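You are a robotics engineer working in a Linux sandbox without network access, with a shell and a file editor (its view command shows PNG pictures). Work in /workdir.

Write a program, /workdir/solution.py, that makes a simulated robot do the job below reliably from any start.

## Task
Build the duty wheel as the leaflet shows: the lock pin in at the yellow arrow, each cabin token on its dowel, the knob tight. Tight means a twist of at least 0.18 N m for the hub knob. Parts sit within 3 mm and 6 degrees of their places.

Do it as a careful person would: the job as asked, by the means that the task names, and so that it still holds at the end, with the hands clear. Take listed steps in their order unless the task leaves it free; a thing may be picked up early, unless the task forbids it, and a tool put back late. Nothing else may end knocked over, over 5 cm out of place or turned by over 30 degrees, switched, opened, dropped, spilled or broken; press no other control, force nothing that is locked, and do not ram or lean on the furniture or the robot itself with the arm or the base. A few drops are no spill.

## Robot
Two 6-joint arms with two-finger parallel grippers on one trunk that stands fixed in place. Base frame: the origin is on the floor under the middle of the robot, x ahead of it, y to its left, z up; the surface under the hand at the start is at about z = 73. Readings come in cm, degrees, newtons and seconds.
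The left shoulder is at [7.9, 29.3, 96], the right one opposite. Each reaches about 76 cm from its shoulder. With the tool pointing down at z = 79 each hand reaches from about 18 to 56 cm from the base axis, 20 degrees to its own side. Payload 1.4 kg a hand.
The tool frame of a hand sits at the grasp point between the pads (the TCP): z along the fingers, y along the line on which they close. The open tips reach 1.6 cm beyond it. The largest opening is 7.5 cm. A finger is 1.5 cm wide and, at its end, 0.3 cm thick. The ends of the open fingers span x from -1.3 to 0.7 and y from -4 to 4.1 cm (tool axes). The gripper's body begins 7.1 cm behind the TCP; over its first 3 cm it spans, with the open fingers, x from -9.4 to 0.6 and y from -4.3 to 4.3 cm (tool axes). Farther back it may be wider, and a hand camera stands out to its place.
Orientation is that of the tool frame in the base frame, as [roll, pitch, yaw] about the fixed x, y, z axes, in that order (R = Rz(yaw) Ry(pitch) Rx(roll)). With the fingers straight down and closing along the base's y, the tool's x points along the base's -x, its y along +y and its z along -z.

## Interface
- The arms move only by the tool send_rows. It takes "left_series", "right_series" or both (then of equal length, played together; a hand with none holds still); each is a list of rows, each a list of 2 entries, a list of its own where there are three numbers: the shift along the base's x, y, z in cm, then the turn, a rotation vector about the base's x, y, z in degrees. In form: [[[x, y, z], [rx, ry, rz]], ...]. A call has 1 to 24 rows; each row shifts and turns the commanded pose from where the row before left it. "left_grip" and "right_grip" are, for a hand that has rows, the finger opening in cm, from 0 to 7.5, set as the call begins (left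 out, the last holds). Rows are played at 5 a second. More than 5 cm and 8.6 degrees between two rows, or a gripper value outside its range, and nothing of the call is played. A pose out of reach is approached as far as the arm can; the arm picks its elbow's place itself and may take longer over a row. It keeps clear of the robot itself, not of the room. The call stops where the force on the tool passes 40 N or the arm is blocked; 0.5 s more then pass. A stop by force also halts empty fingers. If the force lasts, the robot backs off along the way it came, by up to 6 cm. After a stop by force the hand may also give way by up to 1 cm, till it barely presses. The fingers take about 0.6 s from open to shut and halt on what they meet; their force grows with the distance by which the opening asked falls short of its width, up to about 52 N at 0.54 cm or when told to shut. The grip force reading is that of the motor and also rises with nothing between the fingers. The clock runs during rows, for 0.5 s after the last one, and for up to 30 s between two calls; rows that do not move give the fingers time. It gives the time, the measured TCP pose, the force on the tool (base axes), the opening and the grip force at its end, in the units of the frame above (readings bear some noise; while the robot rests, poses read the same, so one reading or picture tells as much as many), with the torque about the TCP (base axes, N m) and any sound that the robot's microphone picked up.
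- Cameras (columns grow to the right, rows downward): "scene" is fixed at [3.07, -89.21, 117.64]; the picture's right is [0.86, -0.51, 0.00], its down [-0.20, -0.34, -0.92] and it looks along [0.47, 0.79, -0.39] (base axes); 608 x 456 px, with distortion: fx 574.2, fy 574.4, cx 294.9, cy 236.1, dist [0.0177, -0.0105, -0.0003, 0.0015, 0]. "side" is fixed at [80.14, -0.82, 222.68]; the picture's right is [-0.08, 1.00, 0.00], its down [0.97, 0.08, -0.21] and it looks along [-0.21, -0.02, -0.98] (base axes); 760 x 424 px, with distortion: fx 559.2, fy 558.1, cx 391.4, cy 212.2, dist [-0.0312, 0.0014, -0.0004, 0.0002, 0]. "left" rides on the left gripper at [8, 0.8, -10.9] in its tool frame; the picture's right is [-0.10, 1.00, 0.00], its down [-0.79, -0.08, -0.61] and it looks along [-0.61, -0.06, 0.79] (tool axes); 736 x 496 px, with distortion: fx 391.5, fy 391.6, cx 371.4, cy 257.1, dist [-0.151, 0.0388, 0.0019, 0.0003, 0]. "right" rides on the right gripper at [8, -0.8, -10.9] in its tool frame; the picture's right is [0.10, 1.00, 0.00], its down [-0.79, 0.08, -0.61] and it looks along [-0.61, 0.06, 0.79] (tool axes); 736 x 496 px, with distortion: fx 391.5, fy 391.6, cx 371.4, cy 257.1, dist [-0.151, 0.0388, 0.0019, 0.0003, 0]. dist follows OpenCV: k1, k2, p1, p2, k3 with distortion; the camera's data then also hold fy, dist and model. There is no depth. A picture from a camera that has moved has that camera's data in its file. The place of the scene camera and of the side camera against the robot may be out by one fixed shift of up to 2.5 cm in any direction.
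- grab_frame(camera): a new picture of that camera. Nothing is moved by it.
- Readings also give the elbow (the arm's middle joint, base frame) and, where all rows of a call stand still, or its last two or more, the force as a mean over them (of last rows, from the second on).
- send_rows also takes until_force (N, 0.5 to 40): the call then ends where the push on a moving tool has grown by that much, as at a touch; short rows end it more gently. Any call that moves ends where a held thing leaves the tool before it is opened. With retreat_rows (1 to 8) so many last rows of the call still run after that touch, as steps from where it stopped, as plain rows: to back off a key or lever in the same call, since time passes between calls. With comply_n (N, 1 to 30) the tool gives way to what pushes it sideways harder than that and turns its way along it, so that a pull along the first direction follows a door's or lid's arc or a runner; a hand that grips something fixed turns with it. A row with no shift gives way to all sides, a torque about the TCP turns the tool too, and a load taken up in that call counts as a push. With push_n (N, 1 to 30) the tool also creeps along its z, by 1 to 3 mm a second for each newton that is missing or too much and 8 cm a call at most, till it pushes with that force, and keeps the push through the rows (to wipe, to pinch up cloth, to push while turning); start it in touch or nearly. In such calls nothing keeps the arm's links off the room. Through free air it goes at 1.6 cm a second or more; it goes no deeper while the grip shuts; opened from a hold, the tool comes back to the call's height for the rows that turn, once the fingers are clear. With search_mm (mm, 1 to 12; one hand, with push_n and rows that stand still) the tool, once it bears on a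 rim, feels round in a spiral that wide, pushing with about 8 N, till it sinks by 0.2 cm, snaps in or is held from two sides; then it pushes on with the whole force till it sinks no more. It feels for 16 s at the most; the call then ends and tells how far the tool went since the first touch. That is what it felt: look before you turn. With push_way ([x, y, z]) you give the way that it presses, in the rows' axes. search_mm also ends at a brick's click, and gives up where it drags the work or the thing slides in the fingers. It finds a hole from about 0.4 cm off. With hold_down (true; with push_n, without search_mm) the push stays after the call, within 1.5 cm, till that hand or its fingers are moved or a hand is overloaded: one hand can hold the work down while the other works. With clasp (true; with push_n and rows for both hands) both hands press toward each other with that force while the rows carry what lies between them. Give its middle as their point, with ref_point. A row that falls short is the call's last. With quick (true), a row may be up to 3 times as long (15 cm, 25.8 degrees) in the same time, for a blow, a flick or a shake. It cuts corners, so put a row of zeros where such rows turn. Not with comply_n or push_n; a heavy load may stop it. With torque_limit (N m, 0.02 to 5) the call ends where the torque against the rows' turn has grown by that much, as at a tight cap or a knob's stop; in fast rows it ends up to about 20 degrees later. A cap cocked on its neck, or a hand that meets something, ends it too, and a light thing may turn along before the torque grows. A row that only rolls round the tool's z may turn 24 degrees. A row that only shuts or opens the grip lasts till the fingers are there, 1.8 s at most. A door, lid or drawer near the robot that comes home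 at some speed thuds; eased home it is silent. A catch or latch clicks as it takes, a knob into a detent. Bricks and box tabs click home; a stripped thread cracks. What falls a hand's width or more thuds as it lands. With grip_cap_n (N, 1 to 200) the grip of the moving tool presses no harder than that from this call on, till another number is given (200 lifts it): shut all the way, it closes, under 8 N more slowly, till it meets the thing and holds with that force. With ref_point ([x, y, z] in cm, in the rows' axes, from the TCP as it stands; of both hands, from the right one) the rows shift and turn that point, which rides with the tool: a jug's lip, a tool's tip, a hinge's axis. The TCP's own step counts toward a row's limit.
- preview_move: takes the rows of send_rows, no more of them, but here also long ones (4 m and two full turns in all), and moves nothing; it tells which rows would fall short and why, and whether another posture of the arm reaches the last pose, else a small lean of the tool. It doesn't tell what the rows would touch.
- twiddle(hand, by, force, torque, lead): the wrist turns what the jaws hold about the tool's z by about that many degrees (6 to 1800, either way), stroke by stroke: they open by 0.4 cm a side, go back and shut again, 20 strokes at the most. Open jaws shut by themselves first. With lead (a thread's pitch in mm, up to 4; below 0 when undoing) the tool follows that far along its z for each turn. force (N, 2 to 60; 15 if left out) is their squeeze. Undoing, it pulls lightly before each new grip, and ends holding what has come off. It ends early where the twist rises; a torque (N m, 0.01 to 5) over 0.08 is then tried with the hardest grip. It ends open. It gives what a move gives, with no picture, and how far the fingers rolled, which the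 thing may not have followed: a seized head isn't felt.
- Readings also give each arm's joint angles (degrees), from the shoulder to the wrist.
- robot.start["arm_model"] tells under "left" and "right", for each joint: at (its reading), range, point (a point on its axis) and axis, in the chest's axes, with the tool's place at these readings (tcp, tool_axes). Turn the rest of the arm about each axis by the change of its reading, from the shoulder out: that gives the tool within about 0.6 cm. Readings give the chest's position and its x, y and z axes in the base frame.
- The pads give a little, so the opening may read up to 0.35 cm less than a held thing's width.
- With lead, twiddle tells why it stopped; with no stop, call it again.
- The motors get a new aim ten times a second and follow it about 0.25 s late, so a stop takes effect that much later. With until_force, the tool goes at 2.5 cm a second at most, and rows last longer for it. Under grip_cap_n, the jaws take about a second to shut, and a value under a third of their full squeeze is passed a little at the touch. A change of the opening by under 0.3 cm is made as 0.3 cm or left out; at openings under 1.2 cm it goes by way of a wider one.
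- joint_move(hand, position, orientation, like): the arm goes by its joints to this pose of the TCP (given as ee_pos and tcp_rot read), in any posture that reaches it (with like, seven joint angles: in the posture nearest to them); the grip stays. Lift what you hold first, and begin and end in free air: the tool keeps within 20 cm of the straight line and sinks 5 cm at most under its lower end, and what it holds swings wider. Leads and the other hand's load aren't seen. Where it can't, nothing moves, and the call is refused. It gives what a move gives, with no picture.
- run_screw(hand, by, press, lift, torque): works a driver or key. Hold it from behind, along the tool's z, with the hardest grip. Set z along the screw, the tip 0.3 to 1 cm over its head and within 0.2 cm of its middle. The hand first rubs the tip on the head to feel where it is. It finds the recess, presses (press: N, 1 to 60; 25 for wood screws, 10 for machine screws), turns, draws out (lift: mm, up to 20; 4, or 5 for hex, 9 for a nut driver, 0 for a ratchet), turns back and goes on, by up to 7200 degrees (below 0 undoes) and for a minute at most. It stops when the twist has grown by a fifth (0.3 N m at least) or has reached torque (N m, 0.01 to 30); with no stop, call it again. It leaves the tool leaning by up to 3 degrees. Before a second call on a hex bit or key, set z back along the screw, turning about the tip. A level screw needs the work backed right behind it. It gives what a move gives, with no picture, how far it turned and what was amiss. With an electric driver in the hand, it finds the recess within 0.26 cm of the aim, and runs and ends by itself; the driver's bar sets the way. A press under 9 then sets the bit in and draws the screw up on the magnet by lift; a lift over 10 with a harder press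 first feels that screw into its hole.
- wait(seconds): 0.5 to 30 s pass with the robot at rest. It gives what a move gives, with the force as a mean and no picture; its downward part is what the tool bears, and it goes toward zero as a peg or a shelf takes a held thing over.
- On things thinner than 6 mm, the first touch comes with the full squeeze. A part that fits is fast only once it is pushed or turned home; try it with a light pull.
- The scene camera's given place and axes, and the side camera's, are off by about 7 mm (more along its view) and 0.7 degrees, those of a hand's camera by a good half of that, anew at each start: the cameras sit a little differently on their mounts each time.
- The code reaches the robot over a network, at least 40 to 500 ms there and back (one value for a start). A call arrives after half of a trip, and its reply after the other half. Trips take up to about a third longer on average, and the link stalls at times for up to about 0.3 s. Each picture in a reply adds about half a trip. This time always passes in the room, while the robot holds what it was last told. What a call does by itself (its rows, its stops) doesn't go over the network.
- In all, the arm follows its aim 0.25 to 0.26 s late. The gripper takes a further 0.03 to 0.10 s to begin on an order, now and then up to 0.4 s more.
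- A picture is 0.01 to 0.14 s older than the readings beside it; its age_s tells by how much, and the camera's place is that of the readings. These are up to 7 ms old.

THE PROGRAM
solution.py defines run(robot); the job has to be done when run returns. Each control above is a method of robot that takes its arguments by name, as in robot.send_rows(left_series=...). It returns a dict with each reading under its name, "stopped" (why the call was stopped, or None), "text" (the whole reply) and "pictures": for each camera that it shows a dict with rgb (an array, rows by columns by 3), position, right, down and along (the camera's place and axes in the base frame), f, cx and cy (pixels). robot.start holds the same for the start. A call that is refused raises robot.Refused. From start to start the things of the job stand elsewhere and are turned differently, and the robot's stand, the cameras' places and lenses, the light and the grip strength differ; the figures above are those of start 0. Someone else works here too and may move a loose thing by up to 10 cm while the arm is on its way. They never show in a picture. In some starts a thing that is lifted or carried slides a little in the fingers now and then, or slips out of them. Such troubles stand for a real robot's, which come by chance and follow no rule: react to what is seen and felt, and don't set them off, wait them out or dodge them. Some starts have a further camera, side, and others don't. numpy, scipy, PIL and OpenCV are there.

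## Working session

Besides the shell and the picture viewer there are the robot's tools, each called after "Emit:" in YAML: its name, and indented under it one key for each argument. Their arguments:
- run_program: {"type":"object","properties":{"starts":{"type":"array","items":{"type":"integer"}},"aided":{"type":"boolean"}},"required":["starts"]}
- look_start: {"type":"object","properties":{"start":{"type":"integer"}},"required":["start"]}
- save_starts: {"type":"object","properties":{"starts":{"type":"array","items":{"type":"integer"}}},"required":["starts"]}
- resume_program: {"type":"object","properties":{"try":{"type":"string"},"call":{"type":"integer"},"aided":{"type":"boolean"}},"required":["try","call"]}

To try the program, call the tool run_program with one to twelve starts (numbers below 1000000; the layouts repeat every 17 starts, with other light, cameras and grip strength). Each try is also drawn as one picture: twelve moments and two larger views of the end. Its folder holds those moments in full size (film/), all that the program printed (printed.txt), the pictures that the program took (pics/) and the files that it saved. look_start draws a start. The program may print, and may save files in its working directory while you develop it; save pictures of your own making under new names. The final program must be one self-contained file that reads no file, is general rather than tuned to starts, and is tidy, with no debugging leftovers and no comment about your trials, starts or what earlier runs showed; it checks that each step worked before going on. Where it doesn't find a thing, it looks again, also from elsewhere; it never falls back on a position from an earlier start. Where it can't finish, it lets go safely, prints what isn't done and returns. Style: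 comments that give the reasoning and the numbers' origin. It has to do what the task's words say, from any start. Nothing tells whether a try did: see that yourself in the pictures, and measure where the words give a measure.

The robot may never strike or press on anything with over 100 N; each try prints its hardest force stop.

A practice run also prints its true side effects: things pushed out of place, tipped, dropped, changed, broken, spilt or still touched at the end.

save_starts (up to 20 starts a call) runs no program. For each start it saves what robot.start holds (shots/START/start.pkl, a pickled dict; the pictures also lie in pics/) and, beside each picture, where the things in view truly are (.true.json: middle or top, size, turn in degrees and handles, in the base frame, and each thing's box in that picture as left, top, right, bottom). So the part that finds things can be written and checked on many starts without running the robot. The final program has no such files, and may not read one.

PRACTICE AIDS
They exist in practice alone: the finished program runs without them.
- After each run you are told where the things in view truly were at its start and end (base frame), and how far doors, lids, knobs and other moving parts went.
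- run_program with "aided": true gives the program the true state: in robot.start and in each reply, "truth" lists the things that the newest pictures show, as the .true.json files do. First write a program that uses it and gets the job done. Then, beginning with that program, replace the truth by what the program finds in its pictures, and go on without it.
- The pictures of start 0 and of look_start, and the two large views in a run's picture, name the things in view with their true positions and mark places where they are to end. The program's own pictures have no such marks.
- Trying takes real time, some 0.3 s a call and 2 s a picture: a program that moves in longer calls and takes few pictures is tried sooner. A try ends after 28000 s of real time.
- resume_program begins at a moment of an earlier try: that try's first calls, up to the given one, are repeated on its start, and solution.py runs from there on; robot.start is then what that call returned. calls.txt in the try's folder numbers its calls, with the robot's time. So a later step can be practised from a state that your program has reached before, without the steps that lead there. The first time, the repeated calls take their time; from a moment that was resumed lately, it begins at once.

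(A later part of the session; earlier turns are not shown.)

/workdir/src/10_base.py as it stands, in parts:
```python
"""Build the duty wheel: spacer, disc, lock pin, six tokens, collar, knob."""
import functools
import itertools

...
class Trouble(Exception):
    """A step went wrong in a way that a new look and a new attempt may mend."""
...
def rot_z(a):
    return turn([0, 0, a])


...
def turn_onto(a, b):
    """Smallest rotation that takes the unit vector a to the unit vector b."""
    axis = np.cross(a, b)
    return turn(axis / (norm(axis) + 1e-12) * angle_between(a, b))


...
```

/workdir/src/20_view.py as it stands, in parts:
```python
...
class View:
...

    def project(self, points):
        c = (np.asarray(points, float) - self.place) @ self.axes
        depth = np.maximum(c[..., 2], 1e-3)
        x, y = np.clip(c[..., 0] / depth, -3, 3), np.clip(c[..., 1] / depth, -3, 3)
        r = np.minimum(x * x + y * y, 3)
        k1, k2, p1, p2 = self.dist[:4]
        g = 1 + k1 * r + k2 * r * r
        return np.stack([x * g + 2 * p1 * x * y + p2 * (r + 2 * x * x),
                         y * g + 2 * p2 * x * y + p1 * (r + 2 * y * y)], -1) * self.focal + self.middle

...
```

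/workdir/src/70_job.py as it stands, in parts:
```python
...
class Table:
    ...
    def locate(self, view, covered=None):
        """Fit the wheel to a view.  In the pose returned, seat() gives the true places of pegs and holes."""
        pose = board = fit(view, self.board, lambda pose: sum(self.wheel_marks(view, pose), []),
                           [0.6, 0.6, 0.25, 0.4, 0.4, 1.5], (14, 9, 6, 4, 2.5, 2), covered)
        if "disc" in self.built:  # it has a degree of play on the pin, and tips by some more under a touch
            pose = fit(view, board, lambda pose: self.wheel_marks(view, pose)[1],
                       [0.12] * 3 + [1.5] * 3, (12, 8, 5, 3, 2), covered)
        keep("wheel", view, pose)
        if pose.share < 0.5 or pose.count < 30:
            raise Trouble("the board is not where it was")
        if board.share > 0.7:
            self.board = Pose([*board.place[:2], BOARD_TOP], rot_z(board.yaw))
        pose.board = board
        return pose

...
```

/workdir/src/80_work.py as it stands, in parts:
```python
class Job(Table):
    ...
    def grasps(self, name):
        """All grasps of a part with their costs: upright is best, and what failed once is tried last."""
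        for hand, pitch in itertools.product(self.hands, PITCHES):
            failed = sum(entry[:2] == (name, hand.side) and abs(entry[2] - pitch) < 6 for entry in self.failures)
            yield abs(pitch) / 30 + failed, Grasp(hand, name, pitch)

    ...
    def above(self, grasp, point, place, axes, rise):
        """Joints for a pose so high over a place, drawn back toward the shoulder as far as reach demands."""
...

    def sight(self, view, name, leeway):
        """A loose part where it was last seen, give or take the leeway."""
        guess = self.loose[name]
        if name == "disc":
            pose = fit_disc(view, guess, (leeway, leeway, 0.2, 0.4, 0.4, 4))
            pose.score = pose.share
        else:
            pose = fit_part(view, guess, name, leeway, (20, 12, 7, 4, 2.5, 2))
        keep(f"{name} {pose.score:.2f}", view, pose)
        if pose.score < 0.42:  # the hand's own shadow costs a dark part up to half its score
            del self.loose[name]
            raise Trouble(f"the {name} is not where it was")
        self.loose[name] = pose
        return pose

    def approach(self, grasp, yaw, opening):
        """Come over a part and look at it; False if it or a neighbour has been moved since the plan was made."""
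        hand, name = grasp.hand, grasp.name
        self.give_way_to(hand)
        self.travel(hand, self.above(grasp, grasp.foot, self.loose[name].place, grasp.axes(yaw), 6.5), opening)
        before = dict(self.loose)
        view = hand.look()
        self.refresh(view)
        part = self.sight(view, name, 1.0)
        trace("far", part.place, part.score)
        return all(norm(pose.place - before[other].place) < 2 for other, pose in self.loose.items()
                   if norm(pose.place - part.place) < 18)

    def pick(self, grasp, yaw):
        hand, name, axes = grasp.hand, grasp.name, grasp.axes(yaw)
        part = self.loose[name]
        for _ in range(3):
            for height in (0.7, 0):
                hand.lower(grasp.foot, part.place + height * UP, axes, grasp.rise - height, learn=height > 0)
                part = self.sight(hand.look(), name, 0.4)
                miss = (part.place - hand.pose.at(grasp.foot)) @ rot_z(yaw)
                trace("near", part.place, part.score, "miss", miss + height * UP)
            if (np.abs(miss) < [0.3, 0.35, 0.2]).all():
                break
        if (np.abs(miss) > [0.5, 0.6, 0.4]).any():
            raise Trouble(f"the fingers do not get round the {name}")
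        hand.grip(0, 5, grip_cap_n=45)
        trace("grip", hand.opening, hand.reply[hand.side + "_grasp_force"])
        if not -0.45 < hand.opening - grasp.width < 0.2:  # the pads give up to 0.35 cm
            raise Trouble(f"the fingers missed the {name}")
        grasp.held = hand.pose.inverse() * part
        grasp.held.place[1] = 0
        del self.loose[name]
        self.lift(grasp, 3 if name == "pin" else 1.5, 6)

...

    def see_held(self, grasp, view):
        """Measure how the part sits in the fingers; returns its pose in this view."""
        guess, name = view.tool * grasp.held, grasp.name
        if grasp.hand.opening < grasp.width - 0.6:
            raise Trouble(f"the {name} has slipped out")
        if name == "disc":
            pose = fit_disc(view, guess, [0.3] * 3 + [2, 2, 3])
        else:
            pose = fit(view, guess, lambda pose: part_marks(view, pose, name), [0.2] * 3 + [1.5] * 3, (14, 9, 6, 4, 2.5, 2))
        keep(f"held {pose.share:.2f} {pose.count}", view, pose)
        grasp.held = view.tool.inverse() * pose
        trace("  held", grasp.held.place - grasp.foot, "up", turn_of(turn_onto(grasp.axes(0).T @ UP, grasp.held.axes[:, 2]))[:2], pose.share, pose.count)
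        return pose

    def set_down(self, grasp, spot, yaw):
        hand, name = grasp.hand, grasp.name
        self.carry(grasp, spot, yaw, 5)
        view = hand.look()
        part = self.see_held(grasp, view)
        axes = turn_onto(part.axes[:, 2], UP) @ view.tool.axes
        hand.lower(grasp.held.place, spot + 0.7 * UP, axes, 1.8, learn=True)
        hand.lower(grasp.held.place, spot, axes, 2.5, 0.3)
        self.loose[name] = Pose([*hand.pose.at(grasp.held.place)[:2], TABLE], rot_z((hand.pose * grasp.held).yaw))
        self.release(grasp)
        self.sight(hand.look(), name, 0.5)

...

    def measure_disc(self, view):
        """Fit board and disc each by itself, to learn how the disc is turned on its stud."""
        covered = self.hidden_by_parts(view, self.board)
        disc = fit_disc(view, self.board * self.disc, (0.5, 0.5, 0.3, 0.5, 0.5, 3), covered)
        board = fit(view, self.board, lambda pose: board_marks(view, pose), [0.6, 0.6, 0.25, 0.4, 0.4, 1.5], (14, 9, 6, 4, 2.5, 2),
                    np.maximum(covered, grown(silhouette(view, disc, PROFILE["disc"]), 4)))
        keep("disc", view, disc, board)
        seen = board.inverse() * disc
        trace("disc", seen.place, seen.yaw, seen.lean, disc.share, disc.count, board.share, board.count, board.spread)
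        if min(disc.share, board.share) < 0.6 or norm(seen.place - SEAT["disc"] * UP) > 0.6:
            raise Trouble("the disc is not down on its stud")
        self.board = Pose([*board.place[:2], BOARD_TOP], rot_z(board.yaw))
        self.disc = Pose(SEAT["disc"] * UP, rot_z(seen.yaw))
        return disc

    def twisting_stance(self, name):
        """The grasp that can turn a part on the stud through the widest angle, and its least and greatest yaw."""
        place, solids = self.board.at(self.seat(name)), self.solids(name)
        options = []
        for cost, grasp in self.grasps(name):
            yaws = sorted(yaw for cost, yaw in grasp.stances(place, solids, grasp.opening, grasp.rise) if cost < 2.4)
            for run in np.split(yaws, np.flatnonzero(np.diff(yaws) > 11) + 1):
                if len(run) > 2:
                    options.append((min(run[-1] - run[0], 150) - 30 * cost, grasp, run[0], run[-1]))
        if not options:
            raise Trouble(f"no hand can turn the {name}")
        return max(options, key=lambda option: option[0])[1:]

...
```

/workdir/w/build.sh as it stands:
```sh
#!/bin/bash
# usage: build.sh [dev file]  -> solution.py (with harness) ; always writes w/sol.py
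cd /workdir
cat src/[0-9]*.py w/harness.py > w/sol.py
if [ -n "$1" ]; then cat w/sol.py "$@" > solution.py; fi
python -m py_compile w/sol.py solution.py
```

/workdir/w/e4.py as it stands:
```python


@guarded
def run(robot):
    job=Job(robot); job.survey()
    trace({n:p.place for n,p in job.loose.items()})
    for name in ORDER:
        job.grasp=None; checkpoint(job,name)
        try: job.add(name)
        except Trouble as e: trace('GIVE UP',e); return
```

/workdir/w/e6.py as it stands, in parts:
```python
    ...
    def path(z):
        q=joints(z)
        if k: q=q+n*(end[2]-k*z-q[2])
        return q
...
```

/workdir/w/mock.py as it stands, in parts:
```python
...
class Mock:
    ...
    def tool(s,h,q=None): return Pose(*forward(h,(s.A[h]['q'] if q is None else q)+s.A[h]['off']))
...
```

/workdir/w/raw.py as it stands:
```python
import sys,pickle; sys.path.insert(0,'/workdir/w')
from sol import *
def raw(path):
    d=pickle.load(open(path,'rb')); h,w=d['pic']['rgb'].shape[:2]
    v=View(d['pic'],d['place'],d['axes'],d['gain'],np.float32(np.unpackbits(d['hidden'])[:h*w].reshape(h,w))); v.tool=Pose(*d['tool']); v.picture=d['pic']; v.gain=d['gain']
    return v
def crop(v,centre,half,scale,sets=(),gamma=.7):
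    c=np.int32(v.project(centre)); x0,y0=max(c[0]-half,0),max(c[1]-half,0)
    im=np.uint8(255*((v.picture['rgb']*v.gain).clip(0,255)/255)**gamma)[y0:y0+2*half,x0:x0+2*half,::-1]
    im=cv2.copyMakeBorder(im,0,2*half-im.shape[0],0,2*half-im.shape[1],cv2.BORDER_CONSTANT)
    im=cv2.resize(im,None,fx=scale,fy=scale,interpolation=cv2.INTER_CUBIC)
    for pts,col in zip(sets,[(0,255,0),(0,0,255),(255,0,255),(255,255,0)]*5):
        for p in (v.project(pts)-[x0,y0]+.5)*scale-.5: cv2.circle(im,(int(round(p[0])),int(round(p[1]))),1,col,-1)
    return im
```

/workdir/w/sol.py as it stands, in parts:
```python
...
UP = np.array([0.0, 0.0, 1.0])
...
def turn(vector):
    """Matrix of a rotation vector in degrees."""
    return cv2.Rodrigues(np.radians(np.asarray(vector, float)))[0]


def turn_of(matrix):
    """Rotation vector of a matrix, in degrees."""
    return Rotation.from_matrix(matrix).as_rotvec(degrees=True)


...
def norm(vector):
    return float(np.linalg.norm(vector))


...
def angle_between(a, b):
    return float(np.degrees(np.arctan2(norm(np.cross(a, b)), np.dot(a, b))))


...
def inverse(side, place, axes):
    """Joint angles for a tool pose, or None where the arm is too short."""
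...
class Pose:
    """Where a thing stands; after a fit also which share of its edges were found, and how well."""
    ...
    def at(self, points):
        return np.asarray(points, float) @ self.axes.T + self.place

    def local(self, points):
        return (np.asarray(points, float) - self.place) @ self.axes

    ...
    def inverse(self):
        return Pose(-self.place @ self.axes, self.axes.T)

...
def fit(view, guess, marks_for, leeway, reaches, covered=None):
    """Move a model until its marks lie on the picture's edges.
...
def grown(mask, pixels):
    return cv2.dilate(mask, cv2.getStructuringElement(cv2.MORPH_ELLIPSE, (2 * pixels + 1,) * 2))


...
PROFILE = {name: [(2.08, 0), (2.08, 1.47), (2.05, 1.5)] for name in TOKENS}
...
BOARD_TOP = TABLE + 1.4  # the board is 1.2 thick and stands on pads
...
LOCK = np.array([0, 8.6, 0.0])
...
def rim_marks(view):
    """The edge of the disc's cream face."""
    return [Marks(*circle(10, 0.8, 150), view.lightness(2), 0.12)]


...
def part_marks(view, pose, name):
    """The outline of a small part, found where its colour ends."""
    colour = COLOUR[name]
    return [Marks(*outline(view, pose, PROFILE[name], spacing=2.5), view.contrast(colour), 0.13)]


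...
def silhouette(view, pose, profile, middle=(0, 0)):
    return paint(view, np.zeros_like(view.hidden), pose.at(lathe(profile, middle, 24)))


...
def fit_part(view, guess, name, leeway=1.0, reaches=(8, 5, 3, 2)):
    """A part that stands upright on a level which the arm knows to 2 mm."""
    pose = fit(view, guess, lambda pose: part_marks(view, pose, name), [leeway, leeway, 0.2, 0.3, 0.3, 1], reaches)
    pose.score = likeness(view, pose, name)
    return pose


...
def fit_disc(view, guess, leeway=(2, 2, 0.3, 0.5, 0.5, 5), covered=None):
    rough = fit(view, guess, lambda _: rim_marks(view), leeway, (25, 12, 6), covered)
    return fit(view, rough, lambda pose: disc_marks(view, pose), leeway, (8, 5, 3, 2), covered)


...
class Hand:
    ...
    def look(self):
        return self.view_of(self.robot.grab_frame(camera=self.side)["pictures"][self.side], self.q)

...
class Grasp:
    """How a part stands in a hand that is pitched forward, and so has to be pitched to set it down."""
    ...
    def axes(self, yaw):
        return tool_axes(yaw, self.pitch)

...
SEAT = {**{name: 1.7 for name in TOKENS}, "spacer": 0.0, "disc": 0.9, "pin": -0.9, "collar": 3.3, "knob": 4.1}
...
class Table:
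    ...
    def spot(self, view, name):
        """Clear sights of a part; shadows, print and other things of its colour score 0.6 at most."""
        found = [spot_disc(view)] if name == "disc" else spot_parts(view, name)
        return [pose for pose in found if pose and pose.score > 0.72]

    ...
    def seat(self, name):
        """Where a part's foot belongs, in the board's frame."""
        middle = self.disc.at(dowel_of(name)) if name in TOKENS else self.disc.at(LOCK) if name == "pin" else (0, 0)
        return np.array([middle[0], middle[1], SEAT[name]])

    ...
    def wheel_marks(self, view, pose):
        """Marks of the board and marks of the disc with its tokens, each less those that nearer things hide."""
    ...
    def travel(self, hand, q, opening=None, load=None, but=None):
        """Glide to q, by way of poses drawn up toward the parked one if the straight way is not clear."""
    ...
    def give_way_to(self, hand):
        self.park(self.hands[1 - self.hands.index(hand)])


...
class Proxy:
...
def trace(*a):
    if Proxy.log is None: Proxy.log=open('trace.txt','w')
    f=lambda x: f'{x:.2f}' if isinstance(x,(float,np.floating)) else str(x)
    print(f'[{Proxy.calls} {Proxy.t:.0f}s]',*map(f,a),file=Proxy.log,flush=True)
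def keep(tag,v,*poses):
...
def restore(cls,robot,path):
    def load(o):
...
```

```bash
cd /workdir && cat > w/t20.py <<'EOF'
import sys,glob,re,os; sys.path.insert(0,'/workdir/w')
from raw import *
import sol
ims=[]
for run,n in [('020_start4',191),('020_start4',237),('020_start4',127),('020_start7',139),('020_start4',163),('020_start4',145)]:
    run='runs/'+run
    states=sorted((pickle.load(open(p,'rb'))[0],p) for p in glob.glob(run+'/state_*.pkl'))
    st=[p for c,p in states if c<n][-1]; name=st.split('state_')[1][:-4]
    job=restore(Job,None,st); v=raw(f'{run}/dbg/{n:04d}.pkl')
    g=Grasp(None,name,round(float(angle_between(v.tool.axes[:,2],-UP)))); part=Pose(v.tool.at(g.foot))
    part=fit(v,part,lambda p:part_marks(v,p,name),[.2]*3+[1.5]*3,(14,9,6,4,2.5,2))
    cov=grown(silhouette(v,part,PROFILE[name]),4)
    board=fit(v,job.board,lambda p:job.wheel_marks(v,p)[0],[0.6, 0.6, 0.25, 0.4, 0.4, 1.5], (14, 9, 6, 4, 2.5, 2),cov)
    print(n,name,'board',board.share,board.count,board.place,board.spread)
    best=None
    for tilt in (0,1.5,3,4.5):
        s=job.seat(name)*[1,1,0]; s/=norm(s); R=turn(np.cross(UP,s)*tilt); piv=s*2.5+.9*UP
        guess=board*Pose(piv-R@piv,R)
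        d=fit(v,guess,lambda p:job.wheel_marks(v,p)[1],[.15]*3+[1.5]*3,(16,12,8,5,3,2),cov); r=board.inverse()*d
        print('   ',tilt,'%.2f'%d.share,d.count,r.place,turn_of(r.axes),(d.local(part.place)-job.seat(name))@d.axes.T)
EOF
python w/t20.py
```

```text
191 red board 0.9733333333333334 73 [ 52.89 -11.52  74.5 ] [0.   0.02 0.02 0.04 0.08 0.04]
    0 0.74 194 [-0.02 -0.03 -0.01] [-0.05 -0.01  2.26] [-0.04 -0.01 -0.39]
    1.5 0.74 193 [-0.02 -0.03 -0.01] [-0.05 -0.01  2.26] [-0.04 -0.01 -0.39]
    3 0.74 194 [-0.02 -0.03 -0.01] [-0.05 -0.01  2.26] [-0.04 -0.01 -0.39]
    4.5 0.74 193 [-0.02 -0.03 -0.01] [-0.05 -0.01  2.27] [-0.04 -0.01 -0.39]
237 purple board 0.7530864197530864 61 [ 53.36 -11.49  74.17] [0.03 0.01 0.01 0.05 0.06 0.1 ]
    0 0.93 405 [-0.16 -0.42  0.11] [-1.92 -0.79 -2.02] [0.04 0.03 0.72]
    1.5 0.93 405 [-0.16 -0.42  0.11] [-1.92 -0.79 -2.02] [0.04 0.03 0.72]
    3 0.93 405 [-0.16 -0.42  0.11] [-1.92 -0.79 -2.02] [0.04 0.03 0.72]
    4.5 0.93 405 [-0.16 -0.42  0.11] [-1.92 -0.79 -2.02] [0.04 0.03 0.72]
127 pin board 0.9682539682539683 61 [ 53.16 -11.35  74.29] [0.19 0.13 0.04 0.25 0.24 0.59]
    0 0.85 173 [-0.05 -0.35  0.11] [-1.   -0.27 -0.93] [ 0.37  0.2  -0.35]
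    1.5 0.85 173 [-0.05 -0.35  0.11] [-1.   -0.27 -0.93] [ 0.37  0.2  -0.35]
    3 0.85 173 [-0.05 -0.35  0.11] [-1.   -0.27 -0.93] [ 0.37  0.2  -0.35]
    4.5 0.85 173 [-0.05 -0.35  0.11] [-1.   -0.27 -0.93] [ 0.37  0.2  -0.35]
139 pin board 0.9436619718309859 67 [47.05  5.17 74.21] [0.04 0.1  0.04 0.12 0.14 0.3 ]
    0 0.89 229 [-0.1  -0.3   0.21] [-2.98  0.14 -0.29] [-0.17  0.27 -0.12]
    1.5 0.89 229 [-0.1  -0.3   0.21] [-2.98  0.14 -0.29] [-0.17  0.27 -0.12]
    3 0.89 229 [-0.1  -0.3   0.21] [-2.98  0.14 -0.29] [-0.17  0.27 -0.12]
    4.5 0.89 229 [-0.1  -0.3   0.21] [-2.98  0.14 -0.29] [-0.17  0.27 -0.12]
163 yellow board 0.927710843373494 77 [ 52.81 -11.23  74.24] [0.02 0.01 0.01 0.03 0.06 0.04]
    0 0.86 223 [ 0.   -0.05  0.07] [-0.61  0.98  0.84] [0.03 0.02 0.01]
    1.5 0.86 223 [ 0.   -0.05  0.07] [-0.61  0.98  0.84] [0.03 0.02 0.01]
    3 0.86 223 [ 0.   -0.05  0.07] [-0.61  0.98  0.84] [0.03 0.02 0.01]
    4.5 0.86 223 [ 0.   -0.05  0.07] [-0.61  0.98  0.84] [0.03 0.02 0.01]
145 blue board 0.9895833333333334 95 [ 52.76 -11.25  74.32] [0.01 0.03 0.02 0.06 0.06 0.08]
    0 0.89 218 [ 0.03 -0.1   0.01] [0.14 0.03 1.57] [ 0.   -0.02  0.04]
    1.5 0.89 218 [ 0.03 -0.1   0.01] [0.13 0.03 1.57] [ 0.   -0.02  0.04]
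    3 0.89 218 [ 0.03 -0.1   0.01] [0.13 0.03 1.57] [ 0.   -0.02  0.04]
    4.5 0.89 218 [ 0.03 -0.1   0.01] [0.13 0.03 1.57] [ 0.   -0.02  0.04]
```

```bash
cd /workdir && sed -i 's/\[0.12\] \* 3 + \[1.5\] \* 3, (12, 8, 5, 3, 2), covered)/[0.2] * 3 + [2] * 3, (18, 12, 8, 5, 3, 2), covered)/' src/70_job.py && w/build.sh && cat >> w/t20.py <<'EOF'
    d=job.locate(v,cov); r=board.inverse()*d; print('  locate %.2f'%d.share,d.count,r.place,turn_of(r.axes),(d.local(part.place)-job.seat(name))@d.axes.T, d.board.share)
EOF
python w/t20.py | grep -v '^    '
```

```text
191 red board 0.9733333333333334 73 [ 52.89 -11.52  74.5 ] [0.   0.02 0.02 0.04 0.08 0.04]
  locate 0.74 194 [-0.02 -0.03 -0.01] [-0.05 -0.01  2.26] [-0.04 -0.01 -0.39] 0.5870206489675516
237 purple board 0.7530864197530864 61 [ 53.36 -11.49  74.17] [0.03 0.01 0.01 0.05 0.06 0.1 ]
  locate 0.93 406 [-0.16 -0.42  0.11] [-1.93 -0.79 -2.03] [0.04 0.03 0.72] 0.8255813953488372
127 pin board 0.9682539682539683 61 [ 53.16 -11.35  74.29] [0.19 0.13 0.04 0.25 0.24 0.59]
  locate 0.85 173 [-0.05 -0.35  0.11] [-1.   -0.27 -0.93] [ 0.37  0.2  -0.35] 0.6704545454545454
139 pin board 0.9436619718309859 67 [47.05  5.17 74.21] [0.04 0.1  0.04 0.12 0.14 0.3 ]
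  locate 0.89 229 [-0.1  -0.3   0.21] [-2.98  0.14 -0.29] [-0.17  0.27 -0.12] 0.5794392523364486
163 yellow board 0.927710843373494 77 [ 52.81 -11.23  74.24] [0.02 0.01 0.01 0.03 0.06 0.04]
  locate 0.86 223 [ 0.   -0.05  0.07] [-0.61  0.98  0.84] [0.03 0.02 0.01] 0.7551020408163265
145 blue board 0.9895833333333334 95 [ 52.76 -11.25  74.32] [0.01 0.03 0.02 0.06 0.06 0.08]
  locate 0.89 218 [ 0.03 -0.1   0.01] [0.13 0.03 1.57] [ 0.   -0.02  0.04] 0.7844311377245509
```

```bash
cd /workdir && python - <<'EOF'
p='src/10_base.py'; s=open(p).read()
s=s.replace('import functools\n','import copy\nimport functools\n'); open(p,'w').write(s)
p='src/20_view.py'; s=open(p).read()
s=s.replace('''    def project(self, points):''','''    def within(self, frame):
        """The same view, with the camera's pose given in another frame."""
        other = copy.copy(self)
        other.place, other.axes = frame.local(self.place), frame.axes.T @ self.axes
        return other

    def project(self, points):''')
open(p,'w').write(s)
p='src/80_work.py'; s=open(p).read()
a=s.index('    def see_held('); b=s.index('    def set_down(')
s=s[:a]+'''    def see_held(self, grasp, view, covered=None):
        """Measure how the part sits in the fingers; returns its pose in this view."""
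        name, local = grasp.name, view.within(view.tool)
        if grasp.hand.opening < grasp.width - 0.6:
            raise Trouble(f"the {name} has slipped out")
        # The pads centre and square it, but it can slide along them and swing about their axis.
        leeway, best = [0.25, 0.06, 0.25, 0.8, 2.5, 0.8], None
        if name == "disc":
            best = fit_disc(local, grasp.held, [0.3] * 3 + [2, 2, 3])
        for reach in (4, 9, 16, 30) * (name != "disc"):  # a wide search may catch an edge behind it, so it has to do better
            pose = fit(local, grasp.held, lambda pose: part_marks(local, pose, name), leeway,
                       [r for r in (30, 16, 9, 6, 4, 2.5, 2) if r <= reach], covered)
            if best is None or pose.share > best.share + 0.1:
                best = pose
        keep(f"held {best.share:.2f} {best.count}", view, best)
        grasp.held = best
        trace("  held", grasp.held.place - grasp.foot, "up", turn_of(turn_onto(grasp.axes(0).T @ UP, grasp.held.axes[:, 2]))[:2], best.share, best.count)
        return view.tool * best

'''+s[b:]
a=s.index('    def sight('); b=s.index('    def approach(')
s=s[:a]+'''    def sight(self, view, name, leeway):
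        """A loose part where it was last seen, give or take the leeway, or else wherever it now is nearby."""
        guess = self.loose.pop(name)
        if name == "disc":
            pose = fit_disc(view, guess, (leeway, leeway, 0.2, 0.4, 0.4, 4))
            pose.score = pose.share
        else:
            pose = fit_part(view, guess, name, leeway, (20, 12, 7, 4, 2.5, 2))
        if pose.score < 0.72:
            nearby = [other for other in self.spot(view, name) if norm(other.place - guess.place) < 16]
            pose = nearby[0] if nearby else pose
        keep(f"{name} {pose.score:.2f}", view, pose)
        if pose.score < 0.42:  # the hand's own shadow costs a dark part up to half its score
            raise Trouble(f"the {name} is not where it was")
        self.loose[name] = pose
        return pose

'''+s[b:]
s=s.replace('''                part = self.sight(hand.look(), name, 0.4)
''','''                last, part = part, self.sight(hand.look(), name, 0.4)
                if norm(part.place - last.place) > 1.2:
                    raise Trouble(f"the {name} has been moved")
''')
s=s.replace('''        part = self.see_held(grasp, view)
        if wheel is None:
''','''        ring = None
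        if grasp.name == "pin":  # red on red shows no edge
            ring = grown(silhouette(view, self.board * self.disc, [(1.3, 0.5), (1.3, 0.9)], LOCK[:2]), 4)
        part = self.see_held(grasp, view, ring)
        if wheel is None:
''')
s=s.replace("yield abs(pitch) / 30 + failed, Grasp","yield abs(pitch) / 30 + max(failed - 1, 0), Grasp").replace("and what failed once is tried last","and what has failed twice is tried last")
a=s.index('    def measure_disc('); b=s.index('    def twisting_stance(')
s=s[:a]+'''    def measure_disc(self, view):
        """Fit board and disc each by itself, to learn how the disc is turned on its stud."""
        reaches = (14, 9, 6, 4, 2.5, 2)
        rough = fit(view, self.board * self.disc, lambda _: rim_marks(view), [0.5, 0.5, 0.3, 0.5, 0.5, 1], (25, 12, 6))
        disc = fit(view, rough * self.disc.inverse(), lambda pose: self.wheel_marks(view, pose)[1], [0.5, 0.5, 0.3, 0.5, 0.5, 3], reaches)
        board = fit(view, Pose(disc.place, self.board.axes), lambda pose: self.wheel_marks(view, pose)[0],
                    [0.15, 0.15, 0.25, 0.4, 0.4, 1.5], reaches)
        keep("disc", view, disc, board)
        seen = board.inverse() * disc * self.disc
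        trace("disc", seen.place, seen.yaw, seen.lean, disc.share, disc.count, board.share, board.count, board.spread)
        if min(disc.share, board.share) < 0.6 or norm(seen.place - SEAT["disc"] * UP) > 0.6:
            raise Trouble("the disc is not down on its stud")
        self.board = Pose([*board.place[:2], BOARD_TOP], rot_z(board.yaw))
        self.disc = Pose(SEAT["disc"] * UP, rot_z(seen.yaw))
        return board * seen

'''+s[b:]
s=s.replace("self.give_way_to(hand)\n        self.travel(hand, self.above(grasp, tip,","self.grasp = grasp\n        self.give_way_to(hand)\n        self.travel(hand, self.above(grasp, tip,")
open(p,'w').write(s)
EOF
w/build.sh w/e4.py && python w/mock.py 7 | tail -3; cat w/mock.py
```

```text
7 t=566 not placed: ['knob'] events {} real 30s
"""Crude stand-in for the robot, only for catching logic errors offline."""
import sys,os,runpy,pickle,json,glob,time
import numpy as np, cv2
sys.path.insert(0,'/workdir/w')
import sol as S
from sol import Pose,forward,inverse,turn,turn_of,rot_z,lathe,PROFILE,TOKENS,UP,Rotation,norm,wrap
NAMES={'duty board':'board','spacer ring':'spacer','brass collar':'collar','dowel disc':'disc','lock pin':'pin','hub knob':'knob','pin holder':'holder',**{f'{c} cabin token':c for c in TOKENS}}
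RGB=dict(blue=(35,55,100),yellow=(170,130,15),red=(130,28,18),green=(35,90,38),purple=(75,40,85),orange=(170,75,12),spacer=(38,30,22),knob=(36,30,24),collar=(90,52,8),pin=(140,32,24))
class Refused(Exception): pass
class Mock:
    Refused=Refused
    def __init__(s,n,trouble=0):
        s.rng=np.random.default_rng(n); s.st=pickle.load(open(f'/workdir/shots/{n%17}/start.pkl','rb')); s.P={}; s.t=0; s.trouble=trouble; s.events=[]
        for f in glob.glob(f'/workdir/shots/{n%17}/pics/*.true.json'):
            for t in json.load(open(f))['things']: s.P[NAMES[t['name']]]=Pose([*t['centre'][:2],t['foot_top_z'][0]],rot_z(t['yaw']))
        s.P['board'].place[2]=74.4; s.first={k:Pose(v.place,v.axes) for k,v in s.P.items()}; s.A={}; s.turns=0
        class R: start=s.st
        for h in('left','right'):
            q=S.Hand(R,h).read; s.A[h]=dict(q=q,cmd=forward(h,q),off=s.rng.normal(0,1,6),w=7.5,held=None,lens=S.lens_mount(h)[0]+s.rng.normal(0,.3,3))
        s.start={**s.reply(),'pictures':{c:s.picture(c) for c in('scene','left','right')}}
    def tool(s,h,q=None): return Pose(*forward(h,(s.A[h]['q'] if q is None else q)+s.A[h]['off']))
    def reply(s):
        r=dict(stopped=None,text='',t=s.t)
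        for h,a in s.A.items():
            q=a['q']; g=1 if h=='right' else -1; p,R=forward(h,q)
            r.update({h+'_ee_pos':p.round(2).tolist(),h+'_tcp_rot':Rotation.from_matrix(R).as_euler('xyz',degrees=True).round(1).tolist(),h+'_joint angles':np.round([g*q[0],q[1],0,q[2],q[3],90-g*q[4],-g*q[5]],1).tolist(),
                h+'_grip_width':round(a['w'],2),h+'_grasp_force':35. if a['held'] or a['w']<.1 else 0.,h+'_ft_force':[0,0,0],h+'_wrist_torque':[0,0,0],h+'_mean force':[0,0,0]})
        return r
    def on(s,n): return norm(s.P[n].place[:2]-s.P['board'].place[:2])<.3 and s.P[n].place[2]<79.4
    def support(s,n,p):
        B=s.P['board']; D=s.P['disc']; d=norm(p[:2]-B.place[:2]); top=74.4+.9*(n!='spacer' and s.on('spacer'))
        if n in TOKENS or n=='pin':
            if norm(p[:2]-D.place[:2])<10:
                for peg in ([D.at(S.dowel_of(k)) for k in TOKENS] if n!='pin' else [D.at(S.LOCK)]):
                    e=norm(p[:2]-peg[:2]); inside=s.P[n].place[2]<D.place[2]+(1.6 if n!='pin' else .7)
                    if e<.17 or (inside and e<.9):
                        if n!='pin': return D.place[2]+.8,peg
                        return (73.5 if norm(p[:2]-B.at(S.LOCK)[:2])<.3 else 74.4),peg
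                    if e<2.3 and n!='pin': return D.place[2]+1.68,None
                return D.place[2]+.8,None
        elif d<.16 or (s.P[n].place[2]<79.35 and d<.9):
            z=dict(spacer=74.4,disc=top,collar=77.7,knob=max(79.25-.15*s.turns/360,78.5))[n]; return z,B.place
        elif d<PROFILE[n][0][0]+.3: return 79.45,None
        return (74.4 if np.abs(B.local(p)[:2]).max()<15 else 73.),None
    def gap(s,h,q):
        a=s.A[h]; T=s.tool(h,q); g=T.at(S.FINGER[3]*[1,0,1])[2]-73
        if a['held']:
            n,H=a['held']; p=T.at(H.place); g=min(g,p[2]-s.support(n,p)[0])
        return g
    def step(s,h):
        a=s.A[h]; qc=inverse(h,*a['cmd'])
        if qc is None: s.events.append('out of reach'); return
        e=qc-a['q']; d=np.where(e>0,S.FRICTION[1],S.FRICTION[-1])*s.rng.normal(1,.04,6)
        m=np.sign(e)*np.maximum(np.abs(e)-d,0); q=a['q']+m*np.where(np.abs(m)>1,.9,.6); g0=s.gap(h,a['q'])
        for _ in range(3):
            g=s.gap(h,q)
            if g>=min(g0,0)-1e-3 or g<-3: break
            J=S.jacobian(h,q+a['off'],S.TIP); q=q+np.linalg.solve(J+1e-6*np.eye(6),[0,0,min(g0,0)-g,0,0,0])
        a['q']=q
        if a['w']<.1 and not a['held']:
            tip=s.tool(h).at(S.TIP); old=a.get('tip',tip); a['tip']=tip
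            for n in TOKENS+['spacer','collar','knob']:
                if norm(old[:2]-s.P[n].place[:2])<PROFILE[n][0][0] and tip[2]<s.P[n].place[2]+S.HEIGHT[n]: s.P[n].place[:2]+=(tip-old)[:2]
        if a['held']:
            n,H=a['held']; new=s.tool(h)*H
            if n=='knob' and s.on('knob'):
                dy=wrap(s.P[n].yaw-new.yaw)
                if s.turns+dy>1800 and dy>0: s.events.append('knob tight'); a['held']=(n,s.tool(h).inverse()*Pose(new.place,s.P[n].axes)); return
                s.turns+=dy
            s.P[n]=new
            if s.trouble and new.place[2]>77 and not s.on(n) and s.rng.random()<.002*s.trouble:
                if s.rng.random()<.4: s.events.append('drop '+n); s.drop(h); a['w']=0
                else: s.events.append('slip '+n); H.place+=s.rng.normal(0,.25,3)*[1,0,1]
    def drop(s,h):
        n,_=s.A[h]['held']; s.A[h]['held']=None; p=s.P[n].place.copy(); z,peg=s.support(n,p)
        if peg is not None: p[:2]=peg[:2]
        s.P[n]=Pose([*p[:2],z],rot_z(s.P[n].yaw))
    def grip(s,h,w):
        a=s.A[h]; T=s.tool(h)
        if a['held']:
            if w>a['w']+.1: s.drop(h); a['w']=w
            return
        for n,P in s.P.items():
            if n in('board','holder'): continue
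            W=S.Grasp.SIZES[n][0]; lo,hi={'disc':(.8,2.4),'pin':(2.6,5.5)}.get(n,(0,PROFILE[n][-1][1])); tip=T.at(S.TIP); c=T.local([*P.place[:2],tip[2]])
            if w<W<a['w']+.1 and abs(c[0])<1 and abs(c[2]-1.6)<1 and abs(c[1])<(a['w']-W)/2+.15 and lo-.1<tip[2]-P.place[2]<hi+.2:
                H=T.inverse()*P; H.place[1]-=c[1]; a['held']=(n,H); a['w']=W-.1; s.P[n]=T*H; return
        a['w']=w
    def send_rows(s,**k):
        for h in s.A:
            rows=k.get(h+'_series')
            if rows is None: continue
            if not 1<=len(rows)<=24 or any(norm(r[0])>5 or norm(r[1])>8.6 for r in rows): raise Refused('rows')
            if h+'_grip' in k: s.grip(h,k[h+'_grip'])
            a=s.A[h]
            for d,w in rows: a['cmd']=(a['cmd'][0]+d,turn(w)@a['cmd'][1]); s.step(h)
            s.step(h); s.step(h); s.step(h); n=len(rows)
        s.t+=n/5+.8
        return s.reply()
    def joint_move(s,hand,position,orientation,like=None):
        s.A[hand]['cmd']=(np.array(position),Rotation.from_euler('xyz',orientation,degrees=True).as_matrix()); s.step(hand); return s.reply()
    def wait(s,seconds): s.t+=seconds; return s.reply()
    def grab_frame(s,camera): s.t+=.4; return dict(pictures={camera:s.picture(camera)},t=s.t)
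    def picture(s,c):
        pic=dict(s.st['pictures'][c]); h,w=pic['rgb'].shape[:2]
        if c=='scene': v=S.View(pic,np.array(pic['position']),np.c_[pic['right'],pic['down'],pic['along']])
        else: T=s.tool(c); v=S.View(pic,T.at(s.A[c]['lens']),T.axes@S.lens_mount(c)[1])
        im=np.zeros((h*2,w*2,3),np.uint8); im[:]=(125,100,65)
        def poly(X,col,hull=True,dense=1):
            X=np.array(X,float)
            if dense>1: X=np.vstack([np.linspace(a,b,dense,endpoint=False) for a,b in zip(X,np.roll(X,-1,0))])
            z=(X-v.place)@v.axes[:,2]; X=X[z>.8]
            if len(X)<3: return
            p=np.int32((v.project(X)*2+.5)*16)
            cv2.fillPoly(im,[cv2.convexHull(p) if hull else p],col,cv2.LINE_8,4)
        B=s.P['board']; F=s.first['board'].place; sq=np.array([[15,15,0],[-15,15,0],[-15,-15,0],[15,-15,0.]]); x=F[0]+21
        poly([[x,F[1]-21,73],[x,F[1]+21,73],[x+14,F[1]+21,99],[x+14,F[1]-21,99]],(190,185,175),False,20)
        for a,b in zip(sq,np.roll(sq,-1,0)): poly(B.at([a,b,b-[0,0,1.4],a-[0,0,1.4]]),(25,38,30),False,30)
        poly(B.at(sq),(45,65,52),False,30); poly(B.at([[0,10.42,0],[1.8,14.38,0],[-1.8,14.38,0]]),(190,145,25))
        for k in range(6):
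            Q=rot_z(60*k); poly(B.at(S.circle(.6,0,16,(Q@S.LOCK)[:2])[0]),(18,22,18))
            if k: poly(B.at(np.array([[.08,10.26,0],[.08,14.6,0],[-.08,14.6,0],[-.08,10.26,0]])@Q.T),(190,180,150))
        items=[]
        def add(X,col,extra=(),bias=0): items.append((norm(X.mean(0)-v.place)+bias,X,col,extra))
        D=s.P['disc']
        if s.on('spacer') and s.P['spacer'].place[2]<74.7: poly(s.P['spacer'].at(lathe(PROFILE['spacer'])),RGB['spacer'])
        top=max([0]+[s.P[n].place[2]+dz-74.4 for n,dz in(('spacer',.9),('disc',2.4),('collar',.8),('knob',2.2)) if s.on(n)])
        def disc():
            for a in range(0,360,5): poly(D.at([rot_z(a+d)@[10,0,z] for d in(0,5) for z in(0,.8)]),(95,85,68))
            poly(D.at(S.circle(10,.8,180)[0]),(205,180,140),False); poly(D.at(S.circle(1.04,.8,24,S.LOCK[:2])[0]),(160,40,30)); poly(D.at(S.circle(.6,.8,24,S.LOCK[:2])[0]),(50,45,35))
            for n in TOKENS: poly(D.at(lathe(S.DOWEL,S.dowel_of(n)[:2])),(160,115,70))
            add(D.at(lathe(S.HUB)),(170,120,72),[(D.at(S.circle(.54,2.4,20)[0]),(40,28,15))],1)
        if D.place[2]<78: disc()
        if top<5. and D.place[2]<78: add(B.at(lathe([(.45,top),(.4,5.05)])),(70,80,65),bias=-1)
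        for n,P in s.P.items():
            if n=='holder': add(P.at([[x,y,z] for x in(-3,3) for y in(-2.5,2.5) for z in(0,3.2)]),(62,32,16),bias=3)
            elif n in RGB and not(n=='spacer' and s.on(n) and P.place[2]<74.7):
                add(P.at(lathe(PROFILE[n])),RGB[n],[(P.at(S.circle(.54,PROFILE[n][-1][1],20)[0]),(20,16,10))] if n in('spacer','collar') else ())
                if n=='pin' and P.place[2]+2.5>(D.place[2]+.8 if norm(P.place[:2]-D.place[:2])<10 else 0): add(P.at(lathe([(.45,max(0,D.place[2]+.8-P.place[2]) if norm(P.place[:2]-D.place[:2])<10 else 0),(.45,2.6)])),(85,72,50),bias=3)
        if D.place[2]>=78:
            for _,X,col,ex in sorted(items,key=lambda i:-i[0]): poly(X,col)
            items.clear(); disc()
        for _,X,col,ex in sorted(items,key=lambda i:-i[0]):
            poly(X,col)
            for e in ex: poly(*e)
        if c!='scene':
            C=np.vstack([S.FINGER[::-1],[[.4,2.6,-4.8],[.4,2.7,-6.5],[.4,-.1,-6.5],[-8,0,-6.5]]])
            for g in(1,-1):
                for idx in([1,2,3,4],[0,1,4,5,8],[0,5,6,7,8,9]): poly(T.at((C+[0,s.A[c]['w']/2,0])*[1,g,1])[idx],(40,38,38))
            im[2*int(v.project(T.at([.4,0,-5.6]))[1]):]=(40,38,38)
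        pic['rgb']=np.uint8((cv2.resize(im,(w,h),interpolation=cv2.INTER_AREA)+s.rng.normal(0,1.5,(h,w,3))).clip(0,255)); return pic
    def report(s):
        B=s.P['board']; bad=[]
        for n in S.ORDER:
            want=np.r_[(S.dowel_of(n) if n in TOKENS else S.LOCK if n=='pin' else np.zeros(3))[:2],S.SEAT[n]]
            if norm(B.local(s.P[n].place)-want)>.3: bad.append(n)
        ev={e:s.events.count(e) for e in s.events}
        return f't={s.t:.0f} not placed: {bad} events {ev}'
if __name__=='__main__':
    tr=int(os.environ.get('TR',0))
    for n in map(int,sys.argv[1:]):
        os.makedirs(f'/tmp/mock/{n}',exist_ok=True); os.chdir(f'/tmp/mock/{n}'); os.system('rm -rf dbg'); m=Mock(n,tr); t=time.time()
        runpy.run_path('/workdir/solution.py')['run'](m); print(n,m.report(),f'real {time.time()-t:.0f}s',flush=True)
```

Emit:
run_program:
  starts: [4,7,9]

```text
start 4: the program ran to its end; ended at 551 s after 307 calls; force stops 0; side effects: duty knob is still touched; picture: runs/021_start4/film.png
truly, at the start (base frame, cm): duty board middle [52.5, -11.0, 76.2], turned -90.0 degrees; spacer ring middle [62.3, 9.9, 73.4], turned 177.0 degrees; brass collar middle [41.1, 20.0, 73.4], turned -9.0 degrees; dowel disc middle [35.2, -45.3, 74.2], turned 116.0 degrees; lock pin middle [68.7, -30.3, 75.7], turned -55.0 degrees; blue cabin token middle [24.9, 11.3, 73.7], turned 95.0 degrees; yellow cabin token middle [48.6, 9.6, 73.7], turned 76.0 degrees; red cabin token middle [41.5, 33.3, 73.7], turned -17.0 degrees; green cabin token middle [32.9, 4.5, 73.7], turned 46.0 degrees; purple cabin token middle [62.1, 27.6, 73.7], turned 92.0 degrees; orange cabin token middle [55.5, 9.4, 73.7], turned -101.0 degrees; hub knob middle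 [57.0, 20.6, 74.1], turned 128.0 degrees; pin holder middle [62.5, -33.0, 74.6], turned -90.0 degrees
truly, at the end (base frame, cm): duty board middle [52.5, -11.0, 76.2], turned -90.0 degrees; spacer ring middle [52.4, -11.0, 74.9], turned 166.0 degrees; brass collar middle [52.4, -10.9, 78.1], turned -45.0 degrees; dowel disc middle [52.4, -11.0, 76.5], turned -91.0 degrees; lock pin middle [61.0, -11.0, 76.2], turned -37.0 degrees; blue cabin token middle [58.1, -14.3, 76.8], turned 34.0 degrees; yellow cabin token middle [52.3, -17.6, 76.8], turned 46.0 degrees; red cabin token middle [46.6, -14.2, 76.9], turned -71.0 degrees; green cabin token middle [46.7, -7.6, 76.9], turned 30.0 degrees; purple cabin token middle [52.5, -4.4, 76.8], turned 58.0 degrees; orange cabin token middle [58.2, -7.7, 76.8], turned -136.0 degrees; hub knob middle [52.5, -11.0, 80.3], turned 98.0 degrees; pin holder middle [62.5, -33.0, 74.6], turned -90.0 degrees; leaflet middle [81.9, -9.3, 86.3], turned -89.0 degrees

start 7: the program ran to its end; ended at 498 s after 279 calls; force stops 0; side effects: duty knob is still touched; picture: runs/021_start7/film.png
truly, at the start (base frame, cm): duty board middle [47.7, 5.2, 76.2], turned -1.0 degrees; spacer ring middle [61.4, 30.1, 73.4], turned 75.0 degrees; brass collar middle [40.0, 27.4, 73.4], turned 3.0 degrees; dowel disc middle [27.6, -29.8, 74.2], turned 31.0 degrees; lock pin middle [56.9, -17.4, 75.7], turned 80.0 degrees; blue cabin token middle [39.1, 38.2, 73.7], turned -91.0 degrees; yellow cabin token middle [47.3, 26.2, 73.7], turned -97.0 degrees; red cabin token middle [37.9, 46.9, 73.7], turned 121.0 degrees; green cabin token middle [26.4, 23.6, 73.7], turned -66.0 degrees; purple cabin token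 middle [49.1, 49.1, 73.7], turned -73.0 degrees; orange cabin token middle [51.1, 37.4, 73.7], turned -102.0 degrees; hub knob middle [56.5, 45.4, 74.1], turned 49.0 degrees; pin holder middle [62.5, -18.0, 74.6], turned -90.0 degrees
truly, at the end (base frame, cm): duty board middle [47.7, 5.2, 76.2], turned -1.0 degrees; spacer ring middle [47.8, 5.2, 74.9], turned 44.0 degrees; brass collar middle [47.8, 5.2, 78.1], turned -23.0 degrees; dowel disc middle [47.7, 5.3, 76.5], turned 0.0 degrees; lock pin middle [47.9, 13.8, 76.2], turned 115.0 degrees; blue cabin token middle [51.1, 11.0, 76.8], turned -127.0 degrees; yellow cabin token middle [54.4, 5.2, 76.8], turned -119.0 degrees; red cabin token middle [51.0, -0.4, 76.9], turned 56.0 degrees; green cabin token middle [44.5, -0.4, 76.9], turned -39.0 degrees; purple cabin token middle [41.1, 5.3, 76.8], turned -133.0 degrees; orange cabin token middle [44.5, 11.0, 76.8], turned -90.0 degrees; hub knob middle [47.5, 5.4, 80.6], turned 1.0 degrees; pin holder middle [62.5, -18.0, 74.6], turned -90.0 degrees; leaflet middle [82.1, 9.9, 86.3], turned -92.0 degrees

start 9: the program ran to its end; ended at 507 s after 276 calls; force stops 0; side effects: duty otter is still touched; picture: runs/021_start9/film.png
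truly, at the start (base frame, cm): duty board middle [52.4, -1.6, 76.2], turned -88.0 degrees; spacer ring middle [56.2, 26.1, 73.4], turned 134.0 degrees; brass collar middle [66.7, 19.3, 73.4], turned -75.0 degrees; dowel disc middle [35.8, -35.4, 74.2], turned 102.0 degrees; lock pin middle [59.5, -26.4, 76.3], turned -15.0 degrees; blue cabin token middle [31.2, 24.0, 73.7], turned -81.0 degrees; yellow cabin token middle [46.2, 21.7, 73.7], turned 117.0 degrees; red cabin token middle [20.9, 38.7, 73.7], turned -81.0 degrees; green cabin token middle [24.1, 4.8, 73.7], turned -141.0 degrees; purple cabin token middle [56.1, 40.2, 73.7], turned -147.0 degrees; orange cabin token middle [43.2, 30.1, 73.7], turned -40.0 degrees; hub knob middle [64.7, 26.8, 74.1], turned -92.0 degrees; pin holder middle [55.7, -25.1, 74.6], turned -69.0 degrees
truly, at the end (base frame, cm): duty board middle [52.4, -1.6, 76.2], turned -88.0 degrees; spacer ring middle [52.5, -1.5, 74.9], turned 103.0 degrees; brass collar middle [66.7, 19.3, 73.4], turned -75.0 degrees; dowel disc middle [52.4, -1.6, 76.6], turned -89.0 degrees; lock pin middle [60.9, -1.4, 76.6], turned 10.0 degrees; blue cabin token middle [58.1, -4.8, 77.0], turned -121.0 degrees; yellow cabin token middle [52.5, -8.1, 76.7], turned 87.0 degrees; red cabin token middle [46.5, -5.2, 77.6], turned 173.0 degrees; green cabin token middle [24.1, 4.8, 73.7], turned -141.0 degrees; purple cabin token middle [56.1, 40.2, 73.7], turned -147.0 degrees; orange cabin token middle [43.2, 30.1, 73.7], turned -40.0 degrees; hub knob middle [64.7, 26.8, 74.1], turned -92.0 degrees; pin holder middle [55.6, -25.2, 74.6], turned -71.0 degrees; leaflet middle [82.5, -5.9, 86.3], turned -93.0 degrees
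```

```bash
cd /workdir; for s in 4 7 9; do echo "--- $s"; grep -E '=====|TROUBLE|MISSED|ROCK|GIVE|CRASH|done|moved' runs/021_start$s/trace.txt | cut -c1-110 | sed 's/ray.*//'; done
```

```text
--- 4
[50 82s] ===== spacer 2.22 left 40 -30.17 -41.66 None
[66 116s] ROCK
[68 120s] ROCK
[70 123s] ROCK
[78 135s] done [-0.02  0.01  0.03] 0.81 
[78 135s] ===== disc 1.15 right 15 -69.95 61.06 None
[115 204s] ===== pin 1.44 right 40 -1.10 18.06 None
[139 244s] done [-0.22  0.03  0.07] 0.80 
[139 244s] ===== blue 1.13 right 20 74.88 15.92 None
[157 276s] done [ 0.01  0.01 -0.03] 1.00 
[157 276s] ===== yellow 1.31 right 30 42.22 14.03 None
[159 280s] moved red [41.43 33.8  72.53] [42.48 33.33 73.77]
[159 280s] moved purple [62.07 27.82 72.18] [63.19 27.43 73.67]
[175 308s] done [ 0.05  0.01 -0.07] 0.98 
[175 308s] ===== red 1.55 left 35 5.21 -47.43 None
[195 344s] done [ 0.01 -0.03 -0.04] 1.00 
[195 344s] ===== green 0.55 right 8 41.07 27.33 None
[214 380s] done [ 0.01  0.01 -0.01] 1.00 
[214 380s] ===== purple 1.32 left 30 -2.57 -36.68 None
[233 415s] done [ 0.01  0.03 -0.02] 1.00 
[233 415s] ===== orange 1.90 right 40 37.54 2.21 None
[252 453s] MISSED
[260 466s] done [ 0.01 -0.    0.01] 0.90 
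[260 466s] ===== collar 1.22 right 35 54.85 21.31 None
[286 511s] ROCK
[292 520s] done [0.02 0.01 0.13] 0.90 
[292 520s] ===== knob 1.42 left 40 -10.65 -41.40 None
--- 7
[50 83s] ===== spacer 1.62 left 25 -0.66 -31.63 None
[72 123s] done [0.04 0.02 0.05] 0.78 
[72 123s] ===== disc 1.67 right 20 67.29 39.75 None
[111 195s] ===== pin 1.17 right 35 13.22 46.17 None
[132 232s] done [-0.35 -0.41  0.38] 0.84 
[132 232s] ===== blue 0.56 left 8 13.48 -23.48 None
[151 268s] done [ 0.03  0.01 -0.06] 0.94 
[151 268s] ===== yellow 1.01 left 20 -6.24 -28.03 None
[169 297s] done [ 0.09 -0.06 -0.17] 1.00 
[169 297s] ===== red 1.02 left 20 28.94 -35.12 None
[187 330s] done [-0.01  0.01 -0.  ] 1.00 
[187 330s] ===== green 1.10 left 8 -67.55 -39.31 None
[205 362s] done [ 0.02 -0.01 -0.04] 0.98 
[205 362s] ===== purple 0.53 left 8 23.66 -36.47 None
[227 404s] done [-0.02  0.01 -0.01] 1.00 
[227 404s] ===== orange 0.78 left 0 9.90 22.55 None
[245 436s] done [ 0.02  0.01 -0.08] 1.00 
[245 436s] ===== collar 0.28 left 8 -5.34 -31.46 None
[265 470s] done [ 0.02 -0.04  0.09] 0.85 
[265 470s] ===== knob 0.65 left 15 16.58 -31.73 None
--- 9
[50 80s] ===== spacer 1.64 left 25 -4.46 -34.74 None
[72 120s] done [0.   0.05 0.06] 0.72 
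[72 120s] ===== disc 1.30 right 20 -51.68 60.97 None
[108 189s] ===== pin 1.33 right 40 2.30 27.36 None
[128 221s] done [-0.12 -0.1  -0.01] 0.76 
[128 221s] ===== blue 1.42 right 30 64.83 25.77 None
[150 264s] MISSED
[154 272s] MISSED
[162 284s] done [-0.02  0.01 -0.01] 1.00 
[162 284s] ===== yellow 1.49 left 35 -12.00 -39.48 None
[181 320s] done [ 0.05 -0.09 -0.08] 0.98 
[181 320s] ===== red 0.56 left -15 39.75 -38.37 [30. 11. 73.]
[197 355s] ===== red 0.53 right 8 60.03 30.66 None
[212 385s] MISSED
[216 392s] MISSED
[220 400s] MISSED
[224 408s] MISSED
[228 415s] MISSED
[232 423s] MISSED
[236 431s] MISSED
[240 438s] MISSED
[244 446s] MISSED
[248 454s] MISSED
[252 461s] MISSED
[256 469s] MISSED
[260 477s] MISSED
[264 484s] MISSED
[268 492s] MISSED
[272 500s] MISSED
[276 507s] MISSED
[276 507s] TROUBLE the red did not go in
[276 507s] GIVE UP still holding
```

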